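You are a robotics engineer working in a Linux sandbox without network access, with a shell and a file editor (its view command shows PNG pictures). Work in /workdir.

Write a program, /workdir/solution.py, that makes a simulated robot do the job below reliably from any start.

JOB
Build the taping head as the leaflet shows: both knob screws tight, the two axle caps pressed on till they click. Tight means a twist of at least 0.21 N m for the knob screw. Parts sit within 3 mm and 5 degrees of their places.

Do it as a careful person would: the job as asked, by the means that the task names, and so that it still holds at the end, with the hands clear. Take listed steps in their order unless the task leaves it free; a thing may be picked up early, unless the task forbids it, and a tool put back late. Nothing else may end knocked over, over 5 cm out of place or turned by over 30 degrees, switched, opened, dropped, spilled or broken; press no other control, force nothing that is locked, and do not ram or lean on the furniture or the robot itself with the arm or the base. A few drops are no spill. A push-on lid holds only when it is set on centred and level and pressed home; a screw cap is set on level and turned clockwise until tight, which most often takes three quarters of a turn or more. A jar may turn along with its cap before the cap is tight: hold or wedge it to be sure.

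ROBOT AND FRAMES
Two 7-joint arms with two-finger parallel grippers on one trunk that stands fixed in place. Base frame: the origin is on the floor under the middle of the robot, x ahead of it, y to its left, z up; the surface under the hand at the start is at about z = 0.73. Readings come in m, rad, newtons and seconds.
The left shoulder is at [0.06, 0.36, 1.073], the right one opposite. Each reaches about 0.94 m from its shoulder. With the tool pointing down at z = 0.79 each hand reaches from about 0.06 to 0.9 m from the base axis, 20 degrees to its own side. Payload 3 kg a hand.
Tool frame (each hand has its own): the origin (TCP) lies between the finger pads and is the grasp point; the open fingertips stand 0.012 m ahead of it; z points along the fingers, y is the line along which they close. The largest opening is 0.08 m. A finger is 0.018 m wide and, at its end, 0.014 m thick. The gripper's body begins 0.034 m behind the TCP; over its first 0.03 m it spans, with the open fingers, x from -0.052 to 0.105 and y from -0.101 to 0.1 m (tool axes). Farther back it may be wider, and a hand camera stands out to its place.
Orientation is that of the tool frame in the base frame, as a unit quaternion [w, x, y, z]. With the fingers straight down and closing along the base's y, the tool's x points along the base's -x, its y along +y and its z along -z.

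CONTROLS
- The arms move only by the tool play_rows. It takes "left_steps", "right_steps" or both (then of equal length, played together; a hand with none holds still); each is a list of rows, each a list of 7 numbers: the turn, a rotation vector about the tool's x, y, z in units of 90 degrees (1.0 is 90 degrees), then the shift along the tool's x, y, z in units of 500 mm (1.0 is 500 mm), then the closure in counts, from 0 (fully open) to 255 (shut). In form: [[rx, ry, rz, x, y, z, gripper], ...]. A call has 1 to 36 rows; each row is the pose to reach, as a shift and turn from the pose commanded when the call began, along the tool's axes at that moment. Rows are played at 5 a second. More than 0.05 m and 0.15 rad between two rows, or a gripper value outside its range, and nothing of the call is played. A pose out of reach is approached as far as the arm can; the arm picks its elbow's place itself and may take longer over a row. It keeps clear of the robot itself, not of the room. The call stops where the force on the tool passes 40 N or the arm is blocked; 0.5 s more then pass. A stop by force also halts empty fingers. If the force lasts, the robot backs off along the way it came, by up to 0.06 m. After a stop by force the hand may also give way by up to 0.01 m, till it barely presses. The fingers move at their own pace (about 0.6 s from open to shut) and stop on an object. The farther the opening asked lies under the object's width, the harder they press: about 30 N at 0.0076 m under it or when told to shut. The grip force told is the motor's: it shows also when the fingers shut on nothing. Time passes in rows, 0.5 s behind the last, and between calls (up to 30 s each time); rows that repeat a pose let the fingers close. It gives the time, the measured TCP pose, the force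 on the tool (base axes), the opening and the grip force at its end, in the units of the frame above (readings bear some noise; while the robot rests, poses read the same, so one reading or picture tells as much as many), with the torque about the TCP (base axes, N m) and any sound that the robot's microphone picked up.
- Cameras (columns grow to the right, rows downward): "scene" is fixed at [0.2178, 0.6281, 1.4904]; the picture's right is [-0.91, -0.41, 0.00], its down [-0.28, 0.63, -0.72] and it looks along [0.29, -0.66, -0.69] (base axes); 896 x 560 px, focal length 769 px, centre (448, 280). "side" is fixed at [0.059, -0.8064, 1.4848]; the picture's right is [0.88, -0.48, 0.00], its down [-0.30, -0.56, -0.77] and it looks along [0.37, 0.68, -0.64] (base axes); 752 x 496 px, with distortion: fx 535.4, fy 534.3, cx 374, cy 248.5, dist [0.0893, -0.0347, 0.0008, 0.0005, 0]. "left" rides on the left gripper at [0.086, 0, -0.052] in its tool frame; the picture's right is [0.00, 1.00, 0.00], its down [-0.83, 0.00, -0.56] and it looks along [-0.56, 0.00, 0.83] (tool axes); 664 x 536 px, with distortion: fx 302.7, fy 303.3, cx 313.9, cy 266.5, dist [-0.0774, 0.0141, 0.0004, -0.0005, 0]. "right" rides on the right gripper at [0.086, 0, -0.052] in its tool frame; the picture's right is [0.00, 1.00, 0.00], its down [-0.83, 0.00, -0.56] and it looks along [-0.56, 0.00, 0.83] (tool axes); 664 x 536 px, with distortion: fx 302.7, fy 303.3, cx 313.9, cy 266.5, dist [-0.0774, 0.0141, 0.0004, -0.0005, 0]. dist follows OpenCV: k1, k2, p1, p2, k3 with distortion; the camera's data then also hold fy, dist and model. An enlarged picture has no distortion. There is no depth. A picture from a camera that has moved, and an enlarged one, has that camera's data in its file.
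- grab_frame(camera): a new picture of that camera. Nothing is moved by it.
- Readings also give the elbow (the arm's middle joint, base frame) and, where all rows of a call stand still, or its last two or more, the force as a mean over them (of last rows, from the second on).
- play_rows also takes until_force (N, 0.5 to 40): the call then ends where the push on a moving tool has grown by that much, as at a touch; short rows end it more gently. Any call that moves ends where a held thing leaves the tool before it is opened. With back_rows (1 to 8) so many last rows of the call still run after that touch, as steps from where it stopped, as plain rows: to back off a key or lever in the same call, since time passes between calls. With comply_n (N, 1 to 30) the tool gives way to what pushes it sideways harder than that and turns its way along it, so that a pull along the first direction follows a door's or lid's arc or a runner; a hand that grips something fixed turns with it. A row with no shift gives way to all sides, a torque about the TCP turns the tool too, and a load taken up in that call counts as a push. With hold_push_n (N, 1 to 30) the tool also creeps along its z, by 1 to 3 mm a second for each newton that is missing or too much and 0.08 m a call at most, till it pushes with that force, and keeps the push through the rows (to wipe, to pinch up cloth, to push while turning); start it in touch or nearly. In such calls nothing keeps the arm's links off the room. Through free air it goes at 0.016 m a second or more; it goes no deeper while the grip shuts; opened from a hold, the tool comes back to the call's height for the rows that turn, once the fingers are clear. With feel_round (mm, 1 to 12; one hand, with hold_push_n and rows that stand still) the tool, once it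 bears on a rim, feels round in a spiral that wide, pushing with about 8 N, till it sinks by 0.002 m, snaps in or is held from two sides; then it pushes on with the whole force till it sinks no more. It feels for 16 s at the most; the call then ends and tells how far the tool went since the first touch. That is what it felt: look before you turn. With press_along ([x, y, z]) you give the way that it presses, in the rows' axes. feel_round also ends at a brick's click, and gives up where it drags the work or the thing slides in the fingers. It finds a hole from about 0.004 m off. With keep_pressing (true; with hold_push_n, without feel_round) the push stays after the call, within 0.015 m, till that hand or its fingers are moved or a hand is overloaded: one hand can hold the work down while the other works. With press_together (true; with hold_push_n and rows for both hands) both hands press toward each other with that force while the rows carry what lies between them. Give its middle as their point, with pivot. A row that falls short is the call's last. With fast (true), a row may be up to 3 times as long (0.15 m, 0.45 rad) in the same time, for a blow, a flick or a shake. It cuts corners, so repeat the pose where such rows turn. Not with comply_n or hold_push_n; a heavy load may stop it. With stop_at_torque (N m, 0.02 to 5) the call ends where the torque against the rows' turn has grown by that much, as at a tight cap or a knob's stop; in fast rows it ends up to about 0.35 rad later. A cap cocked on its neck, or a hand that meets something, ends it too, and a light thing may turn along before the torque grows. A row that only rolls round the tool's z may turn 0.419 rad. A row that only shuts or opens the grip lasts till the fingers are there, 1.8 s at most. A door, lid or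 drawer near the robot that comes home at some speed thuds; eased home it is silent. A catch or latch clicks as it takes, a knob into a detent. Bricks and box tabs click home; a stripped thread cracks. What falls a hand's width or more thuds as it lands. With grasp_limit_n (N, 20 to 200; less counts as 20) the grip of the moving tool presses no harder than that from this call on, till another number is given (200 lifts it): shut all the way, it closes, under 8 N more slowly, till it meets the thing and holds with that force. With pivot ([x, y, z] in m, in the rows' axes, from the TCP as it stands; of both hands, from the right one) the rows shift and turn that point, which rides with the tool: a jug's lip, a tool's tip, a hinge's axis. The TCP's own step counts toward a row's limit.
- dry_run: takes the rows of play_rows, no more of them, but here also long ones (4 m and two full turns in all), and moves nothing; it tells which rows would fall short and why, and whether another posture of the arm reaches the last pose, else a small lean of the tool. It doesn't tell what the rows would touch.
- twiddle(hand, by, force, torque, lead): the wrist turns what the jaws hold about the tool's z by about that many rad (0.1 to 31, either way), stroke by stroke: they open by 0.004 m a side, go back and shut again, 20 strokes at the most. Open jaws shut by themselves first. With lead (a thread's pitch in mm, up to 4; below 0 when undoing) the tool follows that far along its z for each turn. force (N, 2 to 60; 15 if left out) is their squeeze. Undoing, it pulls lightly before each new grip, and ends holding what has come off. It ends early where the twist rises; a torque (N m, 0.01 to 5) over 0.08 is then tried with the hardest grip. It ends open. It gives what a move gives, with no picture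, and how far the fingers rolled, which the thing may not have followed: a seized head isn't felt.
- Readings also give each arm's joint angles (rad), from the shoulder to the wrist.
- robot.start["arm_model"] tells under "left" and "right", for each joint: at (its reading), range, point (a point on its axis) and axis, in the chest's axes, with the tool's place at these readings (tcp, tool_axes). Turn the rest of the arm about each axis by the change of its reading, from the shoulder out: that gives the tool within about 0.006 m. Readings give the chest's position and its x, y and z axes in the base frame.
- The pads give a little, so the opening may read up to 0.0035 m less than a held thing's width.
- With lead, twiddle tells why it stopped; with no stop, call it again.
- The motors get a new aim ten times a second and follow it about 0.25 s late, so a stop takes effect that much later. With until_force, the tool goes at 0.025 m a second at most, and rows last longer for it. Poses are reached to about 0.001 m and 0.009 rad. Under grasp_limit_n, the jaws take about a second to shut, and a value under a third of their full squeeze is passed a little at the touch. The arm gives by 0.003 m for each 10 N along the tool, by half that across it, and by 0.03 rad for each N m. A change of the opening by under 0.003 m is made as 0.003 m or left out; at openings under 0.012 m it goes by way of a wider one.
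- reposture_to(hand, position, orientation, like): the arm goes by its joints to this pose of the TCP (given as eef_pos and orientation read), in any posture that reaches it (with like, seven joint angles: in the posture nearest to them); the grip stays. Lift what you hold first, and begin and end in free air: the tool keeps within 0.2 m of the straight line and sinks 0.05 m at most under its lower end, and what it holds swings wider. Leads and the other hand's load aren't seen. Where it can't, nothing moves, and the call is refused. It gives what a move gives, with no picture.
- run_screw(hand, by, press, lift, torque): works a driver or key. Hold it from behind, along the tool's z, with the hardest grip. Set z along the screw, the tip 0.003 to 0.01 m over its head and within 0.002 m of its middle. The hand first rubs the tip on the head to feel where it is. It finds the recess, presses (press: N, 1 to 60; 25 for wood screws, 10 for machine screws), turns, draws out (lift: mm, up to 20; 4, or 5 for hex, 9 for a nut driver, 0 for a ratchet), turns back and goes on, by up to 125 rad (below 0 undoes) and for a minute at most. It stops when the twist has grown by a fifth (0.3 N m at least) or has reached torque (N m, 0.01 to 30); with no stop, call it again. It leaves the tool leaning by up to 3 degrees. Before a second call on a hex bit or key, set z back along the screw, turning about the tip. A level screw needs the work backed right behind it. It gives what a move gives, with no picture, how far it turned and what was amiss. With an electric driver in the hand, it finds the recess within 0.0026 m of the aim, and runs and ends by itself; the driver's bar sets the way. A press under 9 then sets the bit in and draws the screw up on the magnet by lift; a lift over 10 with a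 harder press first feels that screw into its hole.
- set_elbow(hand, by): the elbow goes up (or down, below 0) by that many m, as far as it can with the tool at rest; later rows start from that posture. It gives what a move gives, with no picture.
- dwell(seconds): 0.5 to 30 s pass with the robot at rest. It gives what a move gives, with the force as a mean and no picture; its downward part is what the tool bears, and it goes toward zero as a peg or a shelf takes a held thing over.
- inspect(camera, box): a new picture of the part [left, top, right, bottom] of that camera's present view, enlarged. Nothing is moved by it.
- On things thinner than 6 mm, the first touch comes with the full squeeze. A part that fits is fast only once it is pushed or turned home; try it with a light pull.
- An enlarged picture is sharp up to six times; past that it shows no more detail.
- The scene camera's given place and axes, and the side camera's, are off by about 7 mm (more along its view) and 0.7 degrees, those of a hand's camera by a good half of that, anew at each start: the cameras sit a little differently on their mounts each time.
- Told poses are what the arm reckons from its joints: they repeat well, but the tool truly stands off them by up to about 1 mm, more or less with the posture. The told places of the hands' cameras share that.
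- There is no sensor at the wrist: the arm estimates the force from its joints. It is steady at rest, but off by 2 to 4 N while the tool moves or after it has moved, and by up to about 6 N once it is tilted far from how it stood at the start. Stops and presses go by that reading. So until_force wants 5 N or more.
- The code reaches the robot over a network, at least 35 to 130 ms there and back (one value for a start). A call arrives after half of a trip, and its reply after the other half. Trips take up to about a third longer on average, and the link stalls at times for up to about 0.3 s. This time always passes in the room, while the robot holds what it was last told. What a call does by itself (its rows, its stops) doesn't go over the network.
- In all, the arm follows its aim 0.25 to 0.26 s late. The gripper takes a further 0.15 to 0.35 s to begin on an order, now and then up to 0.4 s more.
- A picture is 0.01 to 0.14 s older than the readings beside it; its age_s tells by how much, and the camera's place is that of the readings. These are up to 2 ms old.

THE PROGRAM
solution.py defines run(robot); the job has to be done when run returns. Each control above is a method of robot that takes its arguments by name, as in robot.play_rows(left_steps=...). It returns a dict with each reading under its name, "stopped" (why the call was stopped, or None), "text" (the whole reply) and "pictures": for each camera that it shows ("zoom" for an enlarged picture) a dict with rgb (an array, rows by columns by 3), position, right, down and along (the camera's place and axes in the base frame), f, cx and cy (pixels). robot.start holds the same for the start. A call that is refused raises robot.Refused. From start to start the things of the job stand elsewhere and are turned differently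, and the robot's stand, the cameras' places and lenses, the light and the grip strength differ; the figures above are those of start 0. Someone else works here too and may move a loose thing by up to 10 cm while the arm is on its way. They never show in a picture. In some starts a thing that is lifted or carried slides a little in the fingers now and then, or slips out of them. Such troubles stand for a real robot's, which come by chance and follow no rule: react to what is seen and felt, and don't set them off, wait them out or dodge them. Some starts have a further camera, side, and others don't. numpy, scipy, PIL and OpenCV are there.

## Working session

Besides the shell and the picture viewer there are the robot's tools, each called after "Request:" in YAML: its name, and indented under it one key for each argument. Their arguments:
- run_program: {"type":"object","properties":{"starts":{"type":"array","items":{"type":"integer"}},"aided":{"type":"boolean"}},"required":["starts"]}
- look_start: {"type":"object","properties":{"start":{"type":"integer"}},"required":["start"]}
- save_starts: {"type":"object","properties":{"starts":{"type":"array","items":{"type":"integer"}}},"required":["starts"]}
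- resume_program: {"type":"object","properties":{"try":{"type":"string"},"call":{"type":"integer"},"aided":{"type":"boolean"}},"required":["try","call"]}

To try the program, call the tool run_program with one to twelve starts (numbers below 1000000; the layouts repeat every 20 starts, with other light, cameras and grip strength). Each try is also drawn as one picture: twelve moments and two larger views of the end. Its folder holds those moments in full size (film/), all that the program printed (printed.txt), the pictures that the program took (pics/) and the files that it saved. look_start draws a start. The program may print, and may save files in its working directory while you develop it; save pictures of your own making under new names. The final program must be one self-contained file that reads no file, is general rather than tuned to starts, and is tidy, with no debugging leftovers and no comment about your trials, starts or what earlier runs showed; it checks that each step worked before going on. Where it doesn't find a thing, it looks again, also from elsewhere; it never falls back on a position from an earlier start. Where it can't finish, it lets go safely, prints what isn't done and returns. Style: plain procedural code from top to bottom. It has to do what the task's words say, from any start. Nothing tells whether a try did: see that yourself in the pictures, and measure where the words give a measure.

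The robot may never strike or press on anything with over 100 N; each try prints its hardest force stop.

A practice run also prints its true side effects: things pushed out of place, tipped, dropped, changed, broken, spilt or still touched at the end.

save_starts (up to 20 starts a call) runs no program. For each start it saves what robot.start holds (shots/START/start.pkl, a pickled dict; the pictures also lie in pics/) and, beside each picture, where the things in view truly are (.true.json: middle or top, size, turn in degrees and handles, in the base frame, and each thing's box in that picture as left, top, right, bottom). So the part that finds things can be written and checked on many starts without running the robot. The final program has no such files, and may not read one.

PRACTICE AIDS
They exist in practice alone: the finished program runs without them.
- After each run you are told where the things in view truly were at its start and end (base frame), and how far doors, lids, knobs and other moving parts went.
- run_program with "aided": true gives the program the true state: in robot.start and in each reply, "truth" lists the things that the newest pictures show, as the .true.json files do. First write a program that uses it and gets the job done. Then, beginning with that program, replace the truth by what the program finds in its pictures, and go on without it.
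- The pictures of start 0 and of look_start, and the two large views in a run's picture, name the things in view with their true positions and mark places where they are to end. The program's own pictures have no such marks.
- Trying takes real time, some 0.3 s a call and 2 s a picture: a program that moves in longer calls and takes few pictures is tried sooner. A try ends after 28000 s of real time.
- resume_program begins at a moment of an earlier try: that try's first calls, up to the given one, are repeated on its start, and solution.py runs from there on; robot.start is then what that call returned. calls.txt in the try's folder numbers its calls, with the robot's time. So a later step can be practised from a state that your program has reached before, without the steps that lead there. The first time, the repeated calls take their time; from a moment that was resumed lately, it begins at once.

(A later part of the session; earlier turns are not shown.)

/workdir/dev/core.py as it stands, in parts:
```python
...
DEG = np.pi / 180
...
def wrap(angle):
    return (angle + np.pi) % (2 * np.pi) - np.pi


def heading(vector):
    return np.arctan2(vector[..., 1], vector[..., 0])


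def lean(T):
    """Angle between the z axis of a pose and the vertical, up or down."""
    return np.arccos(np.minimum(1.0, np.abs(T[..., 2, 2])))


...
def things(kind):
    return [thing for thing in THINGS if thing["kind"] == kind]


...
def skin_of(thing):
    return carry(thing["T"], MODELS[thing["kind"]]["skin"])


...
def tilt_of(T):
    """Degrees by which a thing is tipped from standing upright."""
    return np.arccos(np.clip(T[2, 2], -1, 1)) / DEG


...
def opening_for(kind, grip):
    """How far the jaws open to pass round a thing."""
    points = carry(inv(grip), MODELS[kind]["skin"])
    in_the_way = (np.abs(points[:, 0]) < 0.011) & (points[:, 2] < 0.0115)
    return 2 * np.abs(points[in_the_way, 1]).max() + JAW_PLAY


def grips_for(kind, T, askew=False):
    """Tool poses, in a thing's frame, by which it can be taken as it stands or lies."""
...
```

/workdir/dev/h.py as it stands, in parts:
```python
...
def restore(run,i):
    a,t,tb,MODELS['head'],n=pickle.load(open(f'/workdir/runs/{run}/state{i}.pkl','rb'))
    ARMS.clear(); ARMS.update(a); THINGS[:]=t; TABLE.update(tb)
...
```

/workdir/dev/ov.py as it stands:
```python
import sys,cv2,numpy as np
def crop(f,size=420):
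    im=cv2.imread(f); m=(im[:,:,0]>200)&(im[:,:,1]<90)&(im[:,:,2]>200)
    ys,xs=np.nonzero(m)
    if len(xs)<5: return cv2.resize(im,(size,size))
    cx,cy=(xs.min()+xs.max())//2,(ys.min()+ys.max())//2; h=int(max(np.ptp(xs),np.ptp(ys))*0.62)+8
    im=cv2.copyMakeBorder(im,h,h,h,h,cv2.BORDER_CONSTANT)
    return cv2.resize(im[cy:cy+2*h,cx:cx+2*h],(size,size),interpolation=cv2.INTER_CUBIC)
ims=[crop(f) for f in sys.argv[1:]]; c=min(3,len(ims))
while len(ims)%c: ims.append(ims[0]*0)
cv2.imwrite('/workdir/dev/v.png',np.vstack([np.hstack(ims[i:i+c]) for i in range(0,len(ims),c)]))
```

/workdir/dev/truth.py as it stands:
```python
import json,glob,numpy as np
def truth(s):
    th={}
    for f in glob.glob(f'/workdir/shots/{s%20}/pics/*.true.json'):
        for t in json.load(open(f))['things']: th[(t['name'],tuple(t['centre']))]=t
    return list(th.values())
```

Request:
run_program:
  starts: [180,182,161,163,177,175,164,169]
  aided: true

```text
start 180: the program ran to its end; ended at 1677 s after 991 calls; force stops 0; side effects: none; picture: runs/041_start180/film.png
truly, at the start (base frame, m): head frame middle [0.445, -0.008, 0.778], turned -85.0 degrees; spacer sleeve middle [0.491, 0.192, 0.764], turned -99.0 degrees; spacer sleeve middle [0.689, 0.316, 0.764], turned 137.0 degrees; guide roller middle [0.421, 0.236, 0.763], turned 148.0 degrees; guide roller middle [0.336, -0.032, 0.763], turned -83.0 degrees; guide roller middle [0.335, 0.174, 0.763], turned 112.0 degrees; wiper roller middle [0.649, 0.198, 0.763], turned -75.0 degrees; press roller middle [0.58, 0.057, 0.758], turned -97.0 degrees; flanged bush middle [0.321, -0.161, 0.739], turned 178.0 degrees; flanged bush middle [0.415, 0.152, 0.739], turned -76.0 degrees; tape chute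 middle [0.466, 0.263, 0.763], turned -85.0 degrees; cover plate middle [0.455, -0.454, 0.746], turned -92.0 degrees; knob screw middle [0.648, -0.326, 0.74], turned -102.0 degrees; knob screw middle [0.575, -0.257, 0.74], turned 71.0 degrees; axle cap middle [0.512, -0.185, 0.738], turned 26.0 degrees; axle cap middle [0.583, -0.485, 0.738], turned -34.0 degrees
truly, at the end (base frame, m): head frame middle [0.444, -0.009, 0.778], turned -85.0 degrees; spacer sleeve middle [0.501, -0.102, 0.777], turned -131.0 degrees; spacer sleeve middle [0.387, 0.084, 0.777], turned 98.0 degrees; guide roller middle [0.433, 0.046, 0.776], turned 25.0 degrees; guide roller middle [0.487, 0.007, 0.776], turned 14.0 degrees; guide roller middle [0.478, 0.083, 0.776], turned 106.0 degrees; wiper roller middle [0.415, -0.104, 0.776], turned -30.0 degrees; press roller middle [0.459, -0.051, 0.777], turned -51.0 degrees; flanged bush middle [0.459, -0.052, 0.752], turned -179.0 degrees; flanged bush middle [0.458, -0.051, 0.801], turned -97.0 degrees; tape chute middle [0.399, -0.011, 0.776], turned -85.0 degrees; cover plate middle [0.444, -0.009, 0.826], turned -85.0 degrees; knob screw middle [0.387, 0.084, 0.821], turned -47.0 degrees; knob screw middle [0.501, -0.102, 0.821], turned 35.0 degrees; axle cap middle [0.458, -0.052, 0.825], turned 69.0 degrees; axle cap middle [0.415, -0.104, 0.825], turned 106.0 degrees

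start 182: the program ran to its end; ended at 1717 s after 1042 calls; force stops 0; side effects: none; picture: runs/041_start182/film.png
truly, at the start (base frame, m): head frame middle [0.401, -0.082, 0.778], turned -87.0 degrees; spacer sleeve middle [0.511, -0.221, 0.764], turned -172.0 degrees; spacer sleeve middle [0.56, 0.13, 0.764], turned -13.0 degrees; guide roller middle [0.41, 0.148, 0.763], turned -124.0 degrees; guide roller middle [0.539, -0.021, 0.763], turned -128.0 degrees; guide roller middle [0.254, 0.141, 0.763], turned -73.0 degrees; wiper roller middle [0.265, 0.228, 0.763], turned -46.0 degrees; press roller middle [0.466, 0.238, 0.758], turned 113.0 degrees; flanged bush middle [0.482, 0.104, 0.739], turned 131.0 degrees; flanged bush middle [0.288, 0.091, 0.739], turned -80.0 degrees; tape chute middle [0.267, -0.051, 0.763], turned -104.0 degrees; cover plate middle [0.311, -0.401, 0.746], turned -97.0 degrees; knob screw middle [0.539, -0.16, 0.74], turned 59.0 degrees; knob screw middle [0.438, -0.267, 0.74], turned -169.0 degrees; axle cap middle [0.522, -0.31, 0.738], turned -166.0 degrees; axle cap middle [0.411, -0.552, 0.738], turned -36.0 degrees
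truly, at the end (base frame, m): head frame middle [0.399, -0.082, 0.778], turned -86.0 degrees; spacer sleeve middle [0.453, -0.178, 0.777], turned 156.0 degrees; spacer sleeve middle [0.345, 0.012, 0.777], turned -62.0 degrees; guide roller middle [0.436, 0.008, 0.776], turned -135.0 degrees; guide roller middle [0.442, -0.068, 0.776], turned -74.0 degrees; guide roller middle [0.39, -0.027, 0.776], turned -176.0 degrees; wiper roller middle [0.367, -0.176, 0.776], turned -119.0 degrees; press roller middle [0.412, -0.126, 0.777], turned 105.0 degrees; flanged bush middle [0.412, -0.125, 0.752], turned 172.0 degrees; flanged bush middle [0.412, -0.126, 0.801], turned -93.0 degrees; tape chute middle [0.355, -0.084, 0.776], turned -87.0 degrees; cover plate middle [0.399, -0.082, 0.826], turned -87.0 degrees; knob screw middle [0.345, 0.012, 0.821], turned -6.0 degrees; knob screw middle [0.453, -0.177, 0.821], turned -93.0 degrees; axle cap middle [0.367, -0.177, 0.825], turned -179.0 degrees; axle cap middle [0.412, -0.126, 0.825], turned 37.0 degrees

start 161: the program ran to its end; ended at 1520 s after 880 calls; force stops 0; side effects: none; picture: runs/041_start161/film.png
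truly, at the start (base frame, m): head frame middle [0.442, -0.011, 0.778], turned 91.0 degrees; spacer sleeve middle [0.423, 0.381, 0.764], turned -168.0 degrees; spacer sleeve middle [0.567, 0.071, 0.764], turned 18.0 degrees; guide roller middle [0.554, 0.25, 0.763], turned 62.0 degrees; guide roller middle [0.603, -0.039, 0.763], turned -14.0 degrees; guide roller middle [0.703, 0.214, 0.763], turned 39.0 degrees; wiper roller middle [0.454, 0.325, 0.763], turned -173.0 degrees; press roller middle [0.478, 0.174, 0.758], turned 20.0 degrees; flanged bush middle [0.337, 0.025, 0.739], turned 26.0 degrees; flanged bush middle [0.367, 0.151, 0.739], turned -102.0 degrees; tape chute middle [0.348, 0.257, 0.763], turned 26.0 degrees; cover plate middle [0.376, -0.314, 0.746], turned -92.0 degrees; knob screw middle [0.542, -0.243, 0.74], turned -42.0 degrees; knob screw middle [0.575, -0.201, 0.74], turned -151.0 degrees; axle cap middle [0.599, 0.014, 0.738], turned 147.0 degrees; axle cap middle [0.461, -0.163, 0.738], turned -30.0 degrees
truly, at the end (base frame, m): head frame middle [0.441, -0.011, 0.778], turned 91.0 degrees; spacer sleeve middle [0.39, 0.086, 0.777], turned 157.0 degrees; spacer sleeve middle [0.491, -0.107, 0.777], turned -66.0 degrees; guide roller middle [0.401, -0.1, 0.776], turned 18.0 degrees; guide roller middle [0.398, -0.024, 0.776], turned -128.0 degrees; guide roller middle [0.449, -0.067, 0.776], turned -2.0 degrees; wiper roller middle [0.477, 0.082, 0.776], turned 158.0 degrees; press roller middle [0.43, 0.033, 0.777], turned 0.0 degrees; flanged bush middle [0.43, 0.033, 0.752], turned -41.0 degrees; flanged bush middle [0.43, 0.033, 0.801], turned -34.0 degrees; tape chute middle [0.485, -0.012, 0.776], turned 91.0 degrees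; cover plate middle [0.441, -0.011, 0.826], turned 92.0 degrees; knob screw middle [0.391, 0.086, 0.821], turned -6.0 degrees; knob screw middle [0.491, -0.108, 0.821], turned -76.0 degrees; axle cap middle [0.43, 0.033, 0.825], turned 93.0 degrees; axle cap middle [0.477, 0.082, 0.825], turned -28.0 degrees

start 163: the program ran to its end; ended at 1390 s after 798 calls; force stops 0; side effects: none; picture: runs/041_start163/film.png
truly, at the start (base frame, m): head frame middle [0.65, -0.05, 0.778], turned -90.0 degrees; spacer sleeve middle [0.782, 0.264, 0.764], turned -68.0 degrees; spacer sleeve middle [0.728, 0.175, 0.764], turned 151.0 degrees; guide roller middle [0.639, 0.257, 0.763], turned 127.0 degrees; guide roller middle [0.534, 0.052, 0.763], turned -9.0 degrees; guide roller middle [0.581, 0.185, 0.763], turned -4.0 degrees; wiper roller middle [0.576, 0.109, 0.763], turned -162.0 degrees; press roller middle [0.553, 0.272, 0.758], turned -41.0 degrees; flanged bush middle [0.711, 0.392, 0.739], turned 153.0 degrees; flanged bush middle [0.63, 0.207, 0.739], turned -94.0 degrees; tape chute middle [0.68, 0.105, 0.763], turned 10.0 degrees; cover plate middle [0.601, -0.327, 0.746], turned -90.0 degrees; knob screw middle [0.537, -0.046, 0.74], turned 179.0 degrees; knob screw middle [0.745, -0.118, 0.74], turned -90.0 degrees; axle cap middle [0.829, -0.217, 0.738], turned -50.0 degrees; axle cap middle [0.502, -0.315, 0.738], turned -44.0 degrees
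truly, at the end (base frame, m): head frame middle [0.649, -0.05, 0.778], turned -90.0 degrees; spacer sleeve middle [0.697, -0.148, 0.777], turned -74.0 degrees; spacer sleeve middle [0.601, 0.047, 0.777], turned 143.0 degrees; guide roller middle [0.693, -0.039, 0.776], turned 111.0 degrees; guide roller middle [0.644, 0.005, 0.776], turned -90.0 degrees; guide roller middle [0.691, 0.037, 0.776], turned -32.0 degrees; wiper roller middle [0.612, -0.142, 0.776], turned -169.0 degrees; press roller middle [0.659, -0.095, 0.777], turned 28.0 degrees; flanged bush middle [0.66, -0.095, 0.752], turned 129.0 degrees; flanged bush middle [0.66, -0.095, 0.801], turned 171.0 degrees; tape chute middle [0.605, -0.048, 0.776], turned -90.0 degrees; cover plate middle [0.649, -0.05, 0.826], turned -90.0 degrees; knob screw middle [0.698, -0.148, 0.821], turned -63.0 degrees; knob screw middle [0.601, 0.048, 0.821], turned 22.0 degrees; axle cap middle [0.612, -0.142, 0.825], turned 26.0 degrees; axle cap middle [0.66, -0.094, 0.825], turned -23.0 degrees

start 177: the program ran to its end; ended at 1214 s after 815 calls; force stops 7, the hardest at 44 N; side effects: none; picture: runs/041_start177/film.png
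truly, at the start (base frame, m): head frame middle [0.41, -0.109, 0.778], turned -85.0 degrees; spacer sleeve middle [0.544, -0.155, 0.764], turned 12.0 degrees; spacer sleeve middle [0.504, 0.151, 0.764], turned 2.0 degrees; guide roller middle [0.247, -0.037, 0.763], turned -151.0 degrees; guide roller middle [0.32, 0.32, 0.763], turned -142.0 degrees; guide roller middle [0.263, 0.061, 0.763], turned -73.0 degrees; wiper roller middle [0.549, 0.095, 0.763], turned 50.0 degrees; press roller middle [0.463, 0.224, 0.758], turned -26.0 degrees; flanged bush middle [0.453, 0.099, 0.739], turned -143.0 degrees; flanged bush middle [0.378, 0.166, 0.739], turned -109.0 degrees; tape chute middle [0.253, -0.197, 0.763], turned -127.0 degrees; cover plate middle [0.324, -0.45, 0.746], turned 112.0 degrees; knob screw middle [0.544, -0.435, 0.74], turned 155.0 degrees; knob screw middle [0.452, -0.257, 0.74], turned 163.0 degrees; axle cap middle [0.252, -0.123, 0.738], turned 87.0 degrees; axle cap middle [0.533, -0.085, 0.738], turned 65.0 degrees
truly, at the end (base frame, m): head frame middle [0.408, -0.111, 0.778], turned -87.0 degrees; spacer sleeve middle [0.544, -0.155, 0.764], turned 12.0 degrees; spacer sleeve middle [0.504, 0.151, 0.764], turned 2.0 degrees; guide roller middle [0.444, -0.021, 0.776], turned -124.0 degrees; guide roller middle [0.398, -0.055, 0.776], turned -114.0 degrees; guide roller middle [0.451, -0.096, 0.776], turned -66.0 degrees; wiper roller middle [0.375, -0.205, 0.776], turned 105.0 degrees; press roller middle [0.42, -0.154, 0.777], turned -52.0 degrees; flanged bush middle [0.421, -0.154, 0.752], turned -156.0 degrees; flanged bush middle [0.421, -0.154, 0.801], turned -143.0 degrees; tape chute middle [0.383, 0.248, 0.741], turned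 -71.0 degrees; cover plate middle [0.324, -0.45, 0.746], turned 112.0 degrees; knob screw middle [0.544, -0.435, 0.74], turned 155.0 degrees; knob screw middle [0.594, -0.526, 0.747], turned -175.0 degrees; axle cap middle [0.252, -0.123, 0.738], turned 87.0 degrees; axle cap middle [0.549, -0.56, 0.738], turned -56.0 degrees
Stopped: the tape chute could not be fitted.
Not fitted: tape chute, spacer sleeve, spacer sleeve, cover plate, knob screw, knob screw, axle cap, axle cap

start 175: the program ran to its end; ended at 1659 s after 1014 calls; force stops 0; side effects: none; picture: runs/041_start175/film.png
truly, at the start (base frame, m): head frame middle [0.391, 0.03, 0.778], turned -178.0 degrees; spacer sleeve middle [0.295, 0.175, 0.764], turned 88.0 degrees; spacer sleeve middle [0.499, 0.219, 0.764], turned 91.0 degrees; guide roller middle [0.259, -0.131, 0.763], turned -91.0 degrees; guide roller middle [0.248, 0.268, 0.763], turned -49.0 degrees; guide roller middle [0.402, 0.195, 0.763], turned 103.0 degrees; wiper roller middle [0.53, 0.317, 0.763], turned 53.0 degrees; press roller middle [0.361, 0.421, 0.758], turned 136.0 degrees; flanged bush middle [0.429, -0.111, 0.739], turned 132.0 degrees; flanged bush middle [0.353, 0.147, 0.739], turned -69.0 degrees; tape chute middle [0.655, 0.266, 0.763], turned 81.0 degrees; cover plate middle [0.317, -0.286, 0.746], turned -93.0 degrees; knob screw middle [0.575, -0.31, 0.74], turned 64.0 degrees; knob screw middle [0.554, -0.268, 0.74], turned -17.0 degrees; axle cap middle [0.452, -0.16, 0.738], turned -174.0 degrees; axle cap middle [0.306, -0.134, 0.738], turned 113.0 degrees
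truly, at the end (base frame, m): head frame middle [0.39, 0.029, 0.778], turned -178.0 degrees; spacer sleeve middle [0.294, -0.022, 0.777], turned 32.0 degrees; spacer sleeve middle [0.486, 0.081, 0.777], turned 73.0 degrees; guide roller middle [0.404, -0.014, 0.776], turned -62.0 degrees; guide roller middle [0.447, 0.038, 0.776], turned -47.0 degrees; guide roller middle [0.48, -0.009, 0.776], turned 84.0 degrees; wiper roller middle [0.298, 0.064, 0.776], turned -97.0 degrees; press roller middle [0.347, 0.018, 0.777], turned 69.0 degrees; flanged bush middle [0.347, 0.018, 0.752], turned 74.0 degrees; flanged bush middle [0.347, 0.018, 0.801], turned -106.0 degrees; tape chute middle [0.391, 0.074, 0.776], turned -178.0 degrees; cover plate middle [0.39, 0.029, 0.826], turned -178.0 degrees; knob screw middle [0.294, -0.022, 0.821], turned 157.0 degrees; knob screw middle [0.487, 0.081, 0.821], turned 141.0 degrees; axle cap middle [0.347, 0.018, 0.825], turned 169.0 degrees; axle cap middle [0.297, 0.064, 0.825], turned 151.0 degrees

start 164: the program ran to its end; ended at 1389 s after 816 calls; force stops 0; side effects: none; picture: runs/041_start164/film.png
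truly, at the start (base frame, m): head frame middle [0.585, -0.044, 0.778], turned 82.0 degrees; spacer sleeve middle [0.529, 0.116, 0.764], turned 45.0 degrees; spacer sleeve middle [0.397, 0.322, 0.764], turned 113.0 degrees; guide roller middle [0.372, 0.223, 0.763], turned 67.0 degrees; guide roller middle [0.443, -0.155, 0.763], turned -118.0 degrees; guide roller middle [0.527, 0.185, 0.763], turned -168.0 degrees; wiper roller middle [0.608, 0.298, 0.763], turned 139.0 degrees; press roller middle [0.615, 0.217, 0.758], turned -106.0 degrees; flanged bush middle [0.461, 0.155, 0.739], turned -25.0 degrees; flanged bush middle [0.377, 0.108, 0.739], turned -78.0 degrees; tape chute middle [0.453, -0.022, 0.763], turned -51.0 degrees; cover plate middle [0.441, -0.349, 0.746], turned -89.0 degrees; knob screw middle [0.387, -0.168, 0.74], turned 58.0 degrees; knob screw middle [0.673, -0.372, 0.74], turned -39.0 degrees; axle cap middle [0.428, 0.052, 0.738], turned -136.0 degrees; axle cap middle [0.379, -0.056, 0.738], turned -148.0 degrees
truly, at the end (base frame, m): head frame middle [0.584, -0.044, 0.778], turned 82.0 degrees; spacer sleeve middle [0.618, -0.147, 0.777], turned 23.0 degrees; spacer sleeve middle [0.551, 0.06, 0.777], turned 86.0 degrees; guide roller middle [0.582, -0.101, 0.776], turned 55.0 degrees; guide roller middle [0.539, -0.049, 0.776], turned -94.0 degrees; guide roller middle [0.531, -0.125, 0.776], turned 170.0 degrees; wiper roller middle [0.635, 0.042, 0.776], turned 137.0 degrees; press roller middle [0.58, 0.001, 0.777], turned -145.0 degrees; flanged bush middle [0.58, 0.001, 0.752], turned -161.0 degrees; flanged bush middle [0.58, 0.001, 0.801], turned -77.0 degrees; tape chute middle [0.628, -0.053, 0.776], turned 82.0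 degrees; cover plate middle [0.584, -0.044, 0.826], turned 82.0 degrees; knob screw middle [0.618, -0.148, 0.821], turned 150.0 degrees; knob screw middle [0.55, 0.06, 0.821], turned -48.0 degrees; axle cap middle [0.635, 0.042, 0.825], turned -176.0 degrees; axle cap middle [0.581, 0.001, 0.825], turned -151.0 degrees

start 169: the program ran to its end; ended at 1701 s after 969 calls; force stops 0; side effects: none; picture: runs/041_start169/film.png
truly, at the start (base frame, m): head frame middle [0.577, -0.087, 0.778], turned -81.0 degrees; spacer sleeve middle [0.601, 0.127, 0.764], turned 52.0 degrees; spacer sleeve middle [0.339, 0.028, 0.764], turned -180.0 degrees; guide roller middle [0.329, 0.173, 0.763], turned -75.0 degrees; guide roller middle [0.461, 0.033, 0.763], turned 83.0 degrees; guide roller middle [0.512, 0.186, 0.763], turned -81.0 degrees; wiper roller middle [0.5, 0.099, 0.763], turned 162.0 degrees; press roller middle [0.381, 0.29, 0.758], turned 44.0 degrees; flanged bush middle [0.403, -0.049, 0.739], turned -73.0 degrees; flanged bush middle [0.384, 0.144, 0.739], turned -104.0 degrees; tape chute middle [0.389, -0.152, 0.763], turned 90.0 degrees; cover plate middle [0.419, -0.411, 0.746], turned -107.0 degrees; knob screw middle [0.602, -0.256, 0.74], turned 107.0 degrees; knob screw middle [0.6, -0.519, 0.74], turned -16.0 degrees; axle cap middle [0.372, -0.23, 0.738], turned -45.0 degrees; axle cap middle [0.648, -0.361, 0.738], turned -118.0 degrees
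truly, at the end (base frame, m): head frame middle [0.576, -0.087, 0.778], turned -81.0 degrees; spacer sleeve middle [0.639, -0.176, 0.777], turned 62.0 degrees; spacer sleeve middle [0.512, 0.001, 0.777], turned 169.0 degrees; guide roller middle [0.561, -0.033, 0.776], turned -69.0 degrees; guide roller middle [0.618, -0.069, 0.776], turned 49.0 degrees; guide roller middle [0.603, 0.007, 0.776], turned -100.0 degrees; wiper roller middle [0.554, -0.184, 0.776], turned 146.0 degrees; press roller middle [0.593, -0.13, 0.777], turned 21.0 degrees; flanged bush middle [0.593, -0.129, 0.752], turned -66.0 degrees; flanged bush middle [0.593, -0.129, 0.801], turned -146.0 degrees; tape chute middle [0.532, -0.092, 0.776], turned -81.0 degrees; cover plate middle [0.576, -0.087, 0.826], turned -80.0 degrees; knob screw middle [0.513, 0.001, 0.821], turned 155.0 degrees; knob screw middle [0.64, -0.176, 0.821], turned 171.0 degrees; axle cap middle [0.593, -0.129, 0.825], turned -35.0 degrees; axle cap middle [0.554, -0.184, 0.825], turned 172.0 degrees
```

```bash
cd /workdir; for f in runs/041_start*/log.txt; do echo $f $(grep -h TOPPLED $f | sed 's/.*TOPPLED//' | tr '\n' ';'); done; grep -E "leant|REFUSED|> rake|shift_head" runs/041_start*/log.txt | cut -c1-200; sed -n '/step 7/,$p' runs/041_start177/log.txt | grep -E "next_move|< take|leave|grasp|approach|rake|shift|play_rows|lowered|HOVER|travel|dry|line_up|grip" | cut -c1-230 | head -70
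```

```text
runs/041_start161/log.txt screw 138 -> 180; screw 138 -> 180; chute 70 -> 89; upper bush 62 -> 62; upper bush 135 -> 180;
runs/041_start163/log.txt screw 138 -> 180; screw 138 -> 180; press 70 -> 90; upper bush 62 -> 0; upper bush 135 -> 0;
runs/041_start164/log.txt screw 138 -> 180; screw 138 -> 180; wiper 70 -> 90; lower bush 70 -> 118; lower bush 118.5 -> 117;
runs/041_start169/log.txt screw 138 -> 180; screw 138 -> 180; cap 70 -> 180; cap 160 -> 180; upper bush 62 -> 62; upper bush 135 -> 180;
runs/041_start175/log.txt screw 138 -> 180; screw 138 -> 180; wiper 70 -> 90; chute 70 -> 90;
runs/041_start177/log.txt screw 138 -> 180; screw 138 -> 180; wiper 70 -> 90; chute 70 -> 90;
runs/041_start180/log.txt screw 138 -> 180; screw 138 -> 180; wiper 70 -> 90; cap 70 -> 180; cap 160 -> 180;
runs/041_start182/log.txt screw 138 -> 180; screw 138 -> 180; lower bush 70 -> 0; lower bush 118.5 -> 0; cap 70 -> 180; cap 160 -> 180;
[529 763s] < next_move = (chute@[0.377 0.254 0.74 ], left, [0.3971 0.2625 0.7569]y21t46.0, ([0.6151 0.4489 0.73  ]y0t0.0, [0.6151 0.4489 0.73  ]y30t0.0, [0.6151 0.4489 0.73  ]y60t0.0, [0.6151 0.4489 0.73  ]y90t0.0, [0.6151 0.4489 
[538 774s]   play_rows {'until_force': 10} |  | F [-2.5, -0.1, 1.0] M [0.16, -0.08, 0.21] gap 0.0605 z 0.7563
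[539 775s]   play_rows {} | stopped in row 1 (left hand): the force on the tool passed its limit at 40 N (the readings are from after the stop); the commanded pose is now the measured one | F [-3.4, 0.9, 2.8] M [-0.05, -0.27, 0.27
[539 775s]  < grasp = True cpu0.0
[554 800s] < take = False cpu2.2
[556 800s] < next_move = (chute@[0.377 0.251 0.74 ], left, [0.3976 0.2594 0.7569]y20t46.0, ([0.6151 0.4889 0.73  ]y0t0.0, [0.6151 0.4889 0.73  ]y30t0.0, [0.6151 0.4889 0.73  ]y60t0.0, [0.6151 0.4889 0.73  ]y90t0.0, [0.6151 0.4889 
[565 813s]   play_rows {'until_force': 10} |  | F [-1.2, -0.7, 0.8] M [0.05, -0.21, 0.04] gap 0.0605 z 0.7565
[566 815s]   play_rows {} | stopped in row 1 (left hand): the force on the tool passed its limit at 44 N (the readings are from after the stop); the commanded pose is now the measured one | F [-2.8, -0.3, -0.5] M [0.04, -0.13, 0.0
[566 815s]  < grasp = True cpu0.0
[581 840s] < take = False cpu2.2
[583 840s] < next_move = (chute@[0.378 0.25  0.74 ], left, [0.3991 0.2577 0.7569]y19t46.0, ([0.6151 0.4889 0.73  ]y0t0.0, [0.6151 0.4889 0.73  ]y30t0.0, [0.6151 0.4889 0.73  ]y60t0.0, [0.6151 0.4889 0.73  ]y90t0.0, [0.6151 0.4889 
[592 853s]   play_rows {'until_force': 10} |  | F [-3.3, 0.0, -0.8] M [-0.02, -0.04, 0.23] gap 0.0605 z 0.757
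[593 854s]   play_rows {} | stopped in row 1 (left hand): the force on the tool passed its limit at 40 N (the readings are from after the stop); the commanded pose is now the measured one | F [-2.6, 0.1, 3.6] M [-0.05, -0.1, 0.01]
[593 854s]  < grasp = False cpu0.0
[607 878s] < take = False cpu2.2
[609 878s] < next_move = (chute@[0.38  0.246 0.74 ], left, [0.3994 0.2538 0.757 ]y-161t31.7, ([0.6151 0.4889 0.73  ]y0t0.0, [0.6151 0.4889 0.73  ]y30t0.0, [0.6151 0.4889 0.73  ]y60t0.0, [0.6151 0.4889 0.73  ]y90t0.0, [0.6151 0.488
[618 891s]   play_rows {'until_force': 10} |  | F [-2.2, -1.2, -0.6] M [0.18, -0.14, 0.09] gap 0.0602 z 0.7576
[619 893s]   play_rows {} | stopped in row 1 (left hand): the force on the tool passed its limit at 40 N (the readings are from after the stop); the commanded pose is now the measured one | F [-1.9, -1.8, 3.2] M [0.11, -0.18, 0.09
[619 893s]  < grasp = False cpu0.0
[634 923s] < take = False cpu3.6
[637 929s]  dry right right hand would fall short: row 6, 8 (row 6: the arm would meet the other arm; short by 0.004 m and 0.017 rad; no clear posture reaches the last pose from here
[638 929s]  dry right right hand would fall short: row 6, 8 (row 6: the arm would meet the other arm; short by 0.008 m and 0.035 rad; no clear posture reaches the last pose from here
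[640 929s]  dry right right hand would fall short: row 11, 12, 13 (row 11: the arm would meet the other arm; short by 0.038 m and 0.367 rad; no clear posture reaches the last pose fr
[642 929s] < next_move = (chute@[0.381 0.243 0.74 ], right, [0.3605 0.2374 0.757 ]y19t31.7, ([0.6151 0.4489 0.73  ]y0t0.0, [0.6151 0.4489 0.73  ]y30t0.0, [0.6151 0.4489 0.73  ]y60t0.0, [0.6151 0.4489 0.73  ]y90t0.0, [0.6151 0.4489
[651 942s]   play_rows {'until_force': 10} |  | F [1.3, -0.3, 1.6] M [0.11, 0.12, 0.08] gap 0.0602 z 0.7563
[652 944s]  < grasp = False cpu0.0
[668 978s] < take = False cpu3.9
[672 983s] < next_move = (chute@[0.384 0.244 0.74 ], right, [0.363  0.2372 0.757 ]y-161t46.0, ([0.6151 0.4489 0.73  ]y0t0.0, [0.6151 0.4489 0.73  ]y30t0.0, [0.6151 0.4489 0.73  ]y60t0.0, [0.6151 0.4489 0.73  ]y90t0.0, [0.6151 0.44
[682 998s]   play_rows {'until_force': 10} |  | F [1.5, 1.7, 0.9] M [0.02, 0.13, -0.08] gap 0.0605 z 0.7568
[683 1000s]  < grasp = False cpu0.0
[700 1036s] < take = False cpu3.9
[701 1036s]  dry left left hand would fall short: row 3 (row 3: joint 4 at its end (1 is at the shoulder); short by 0.009 m and 0.297 rad; another posture of the arm reaches the last
[702 1036s]  dry left left hand would fall short: row 3 (row 3: joint 4 at its end (1 is at the shoulder); short by 0.01 m and 0.297 rad; another posture of the arm reaches the last 
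[704 1036s] < next_move = (chute@[0.384 0.245 0.74 ], left, [0.4051 0.2535 0.7568]y20t50.9, ([0.6151 0.4489 0.73  ]y0t0.0, [0.6151 0.4489 0.73  ]y30t0.0, [0.6151 0.4489 0.73  ]y60t0.0, [0.6151 0.4489 0.73  ]y90t0.0, [0.6151 0.4489
[713 1049s]   play_rows {'until_force': 10} |  | F [-3.9, -0.9, 2.0] M [0.05, -0.31, 0.18] gap 0.0609 z 0.7574
[714 1050s]   play_rows {} | stopped in row 1 (left hand): the force on the tool passed its limit at 40 N (the readings are from after the stop); the commanded pose is now the measured one | F [-2.8, -1.2, 3.1] M [-0.08, -0.28, 0.
[714 1050s]  < grasp = False cpu0.0
[728 1076s] < take = False cpu3.8
[729 1076s]  dry left left hand would fall short: row 3 (row 3: joint 4 at its end (1 is at the shoulder); short by 0.008 m and 0.244 rad; another posture of the arm reaches the last
[730 1076s]  dry left left hand would fall short: row 4 (row 4: joint 4 at its end (1 is at the shoulder); short by 0.009 m and 0.262 rad; another posture of the arm reaches the last
[732 1076s] < next_move = (chute@[0.385 0.241 0.74 ], left, [0.3651 0.2356 0.7571]y18t31.8, ([0.6151 0.4489 0.73  ]y0t0.0, [0.6151 0.4489 0.73  ]y30t0.0, [0.6151 0.4489 0.73  ]y60t0.0, [0.6151 0.4489 0.73  ]y90t0.0, [0.6151 0.4489
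[741 1089s]   play_rows {'until_force': 10} |  | F [-2.0, -3.0, -0.2] M [0.12, -0.11, 0.28] gap 0.0598 z 0.7573
[742 1090s]  < grasp = False cpu0.0
[756 1117s] < take = False cpu3.7
[758 1117s] < next_move = (chute@[0.387 0.24  0.74 ], left, [0.3661 0.2334 0.757 ]y-160t46.0, ([0.6151 0.4889 0.73  ]y0t0.0, [0.6151 0.4889 0.73  ]y30t0.0, [0.6151 0.4889 0.73  ]y60t0.0, [0.6151 0.4889 0.73  ]y90t0.0, [0.6151 0.48
[767 1132s]   play_rows {'until_force': 10} |  | F [-2.1, -4.3, -0.9] M [0.24, -0.2, 0.38] gap 0.0605 z 0.7567
[768 1133s]   play_rows {} | stopped in row 1 (left hand): the force on the tool passed its limit at 40 N (the readings are from after the stop); the commanded pose is now the measured one | F [-1.2, -4.1, 3.3] M [0.35, -0.27, 0.4
[768 1133s]  < grasp = False cpu0.0
[783 1164s] < take = False cpu3.7
[784 1164s]  dry left left hand would fall short: row 3, 4, 5 (row 3: the arm would meet the robot's body; short by 0.011 m and 0.349 rad; another posture of the arm reaches the last
[785 1164s]  dry left left hand would fall short: row 4, 5 (row 4: joint 4 at its end (1 is at the shoulder); short by 0.011 m and 0.314 rad; another posture of the arm reaches the l
[787 1164s] < next_move = (chute@[0.383 0.252 0.74 ], left, [0.4027 0.2597 0.7569]y-160t31.7, ([0.6151 0.4889 0.73  ]y0t0.0, [0.6151 0.4889 0.73  ]y30t0.0, [0.6151 0.4889 0.73  ]y60t0.0, [0.6151 0.4889 0.73  ]y90t0.0, [0.6151 0.48
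[796 1178s]   play_rows {'until_force': 10} |  | F [-3.2, -1.6, -1.0] M [-0.03, -0.19, -0.06] gap 0.0598 z 0.7562
[797 1180s]   play_rows {} | stopped in row 1 (left hand): the force on the tool passed its limit at 40 N (the readings are from after the stop); the commanded pose is now the measured one | F [-2.1, -3.0, 3.9] M [0.12, -0.33, -0.
[797 1180s]  < grasp = True cpu0.0
[813 1211s] < take = False cpu2.3
```

```bash
cd /workdir/dev; ls ../runs/041_start177/o05[3-6]*chute.jpg; python ov.py $(ls ../runs/041_start177/o05[3-6]*chute.jpg | head -4); grep -E "^\[5(2[9]|3[0-9]|4[0-9]|5[0-4]) " ../runs/041_start177/log.txt | cut -c1-250; cat > t53.py <<'EOF'
from h import *
restore('041_start177',7); t=things('chute')[0]; print(t['T'], tilt_of(t['T']), wrap(4*heading(t['T'][2]))/4/DEG)
print(skin_of(t)[:,2].min(),skin_of(t)[:,2].max())
for g in grips_for('chute',t['T']):
    T=t['T']@g; print(T[:3,3],round(lean(T)/DEG),round(opening_for('chute',g),4),g[:3,3])
EOF
python t53.py | head -30
```

```text
../runs/041_start177/o0534_chute.jpg
../runs/041_start177/o0536_chute.jpg
../runs/041_start177/o0554_chute.jpg
../runs/041_start177/o0561_chute.jpg
../runs/041_start177/o0563_chute.jpg
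[529 763s] < next_move = (chute@[0.377 0.254 0.74 ], left, [0.3971 0.2625 0.7569]y21t46.0, ([0.6151 0.4489 0.73  ]y0t0.0, [0.6151 0.4489 0.73  ]y30t0.0, [0.6151 0.4489 0.73  ]y60t0.0, [0.6151 0.4489 0.73  ]y90t0.0, [0.6151 0.4489 0.73  ]y-150t0.0), N
[529 763s] > take  left chute@[0.377 0.254 0.74 ] [-0.0025  0.0186  0.0552]y-90t45.1
[534 768s]  fit measure_thing chute share 1.00 n84 d[-0.5 -1.1 -0.2] r[7.8 2.8 0. ]
[536 771s]  fit measure_thing chute share 1.00 n84 d[0.1 0.2 0.4] r[2.  0.9 0. ]
[538 774s]   play_rows {'until_force': 10} |  | F [-2.5, -0.1, 1.0] M [0.16, -0.08, 0.21] gap 0.0605 z 0.7563
[539 775s]   play_rows {} | stopped in row 1 (left hand): the force on the tool passed its limit at 40 N (the readings are from after the stop); the commanded pose is now the measured one | F [-3.4, 0.9, 2.8] M [-0.05, -0.27, 0.27] gap 0.0098 z 0.765
[539 775s]  < grasp = True cpu0.0
[542 782s]  > look_for  (chute@[0.379 0.25  0.903])
[551 794s]   find chute ['[0.377 0.25  0.74 ] 0.94/1.82 t90', '[0.377 0.25  0.74 ] 0.96/1.64 t90', '[0.377 0.25  0.74 ] 0.57/1.45 t90', '[0.377 0.25  0.732] 0.73/1.41 t94']
[551 794s]      truly [([0.377, 0.25, 0.741], 90)]
[554 800s]    fit measure_thing chute share 0.97 n114 d[-0.2  1.2 -0.7] r[-10.3  -3.3   0.1]
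[554 800s]   < confirmed = (chute@[0.377 0.251 0.74 ]) cpu0.1
[554 800s]  < look_for = None cpu2.0
[554 800s] < take = False cpu2.2
[[-0.359 -0.067  0.931  0.346]
 [ 0.914  0.175  0.365  0.241]
 [-0.187  0.982 -0.002  0.738]
 [ 0.     0.     0.     1.   ]] 90.09786667541844 10.802000364082787
0.7238913102657032 0.7508158505182072
[0.389 0.259 0.757] 51 0.0605 [-0.002  0.018  0.046]
[0.389 0.259 0.757] 46 0.0604 [-0.002  0.019  0.047]
[0.39  0.26  0.757] 36 0.0602 [-0.002  0.019  0.048]
[0.39  0.26  0.757] 32 0.0601 [-0.002  0.019  0.048]
[0.391 0.26  0.757] 27 0.0599 [-0.002  0.018  0.048]
[0.392 0.261 0.756] 18 0.0595 [-0.002  0.018  0.049]
[0.393 0.261 0.754] 11 0.0587 [-0.002  0.016  0.051]
[0.394 0.262 0.756] 18 0.0595 [-0.002  0.018  0.053]
[0.395 0.262 0.757] 27 0.0599 [-0.002  0.018  0.054]
[0.396 0.262 0.757] 32 0.0601 [-0.002  0.019  0.054]
[0.396 0.262 0.757] 36 0.0602 [-0.002  0.019  0.054]
[0.397 0.263 0.757] 46 0.0604 [-0.002  0.019  0.055]
[0.397 0.263 0.757] 51 0.0605 [-0.002  0.018  0.056]
[0.397 0.263 0.757] 51 0.0605 [-0.002  0.018  0.056]
[0.397 0.263 0.757] 46 0.0604 [-0.002  0.019  0.055]
[0.396 0.262 0.757] 36 0.0602 [-0.002  0.019  0.054]
[0.396 0.262 0.757] 32 0.0601 [-0.002  0.019  0.054]
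[0.395 0.262 0.757] 27 0.0599 [-0.002  0.018  0.054]
[0.394 0.262 0.756] 18 0.0595 [-0.002  0.018  0.053]
[0.393 0.261 0.754] 11 0.0587 [-0.002  0.016  0.051]
[0.392 0.261 0.756] 18 0.0595 [-0.002  0.018  0.049]
[0.391 0.26  0.757] 27 0.0599 [-0.002  0.018  0.048]
[0.39  0.26  0.757] 32 0.0601 [-0.002  0.019  0.048]
[0.39  0.26  0.757] 36 0.0602 [-0.002  0.019  0.048]
[0.389 0.259 0.757] 46 0.0604 [-0.002  0.019  0.047]
```

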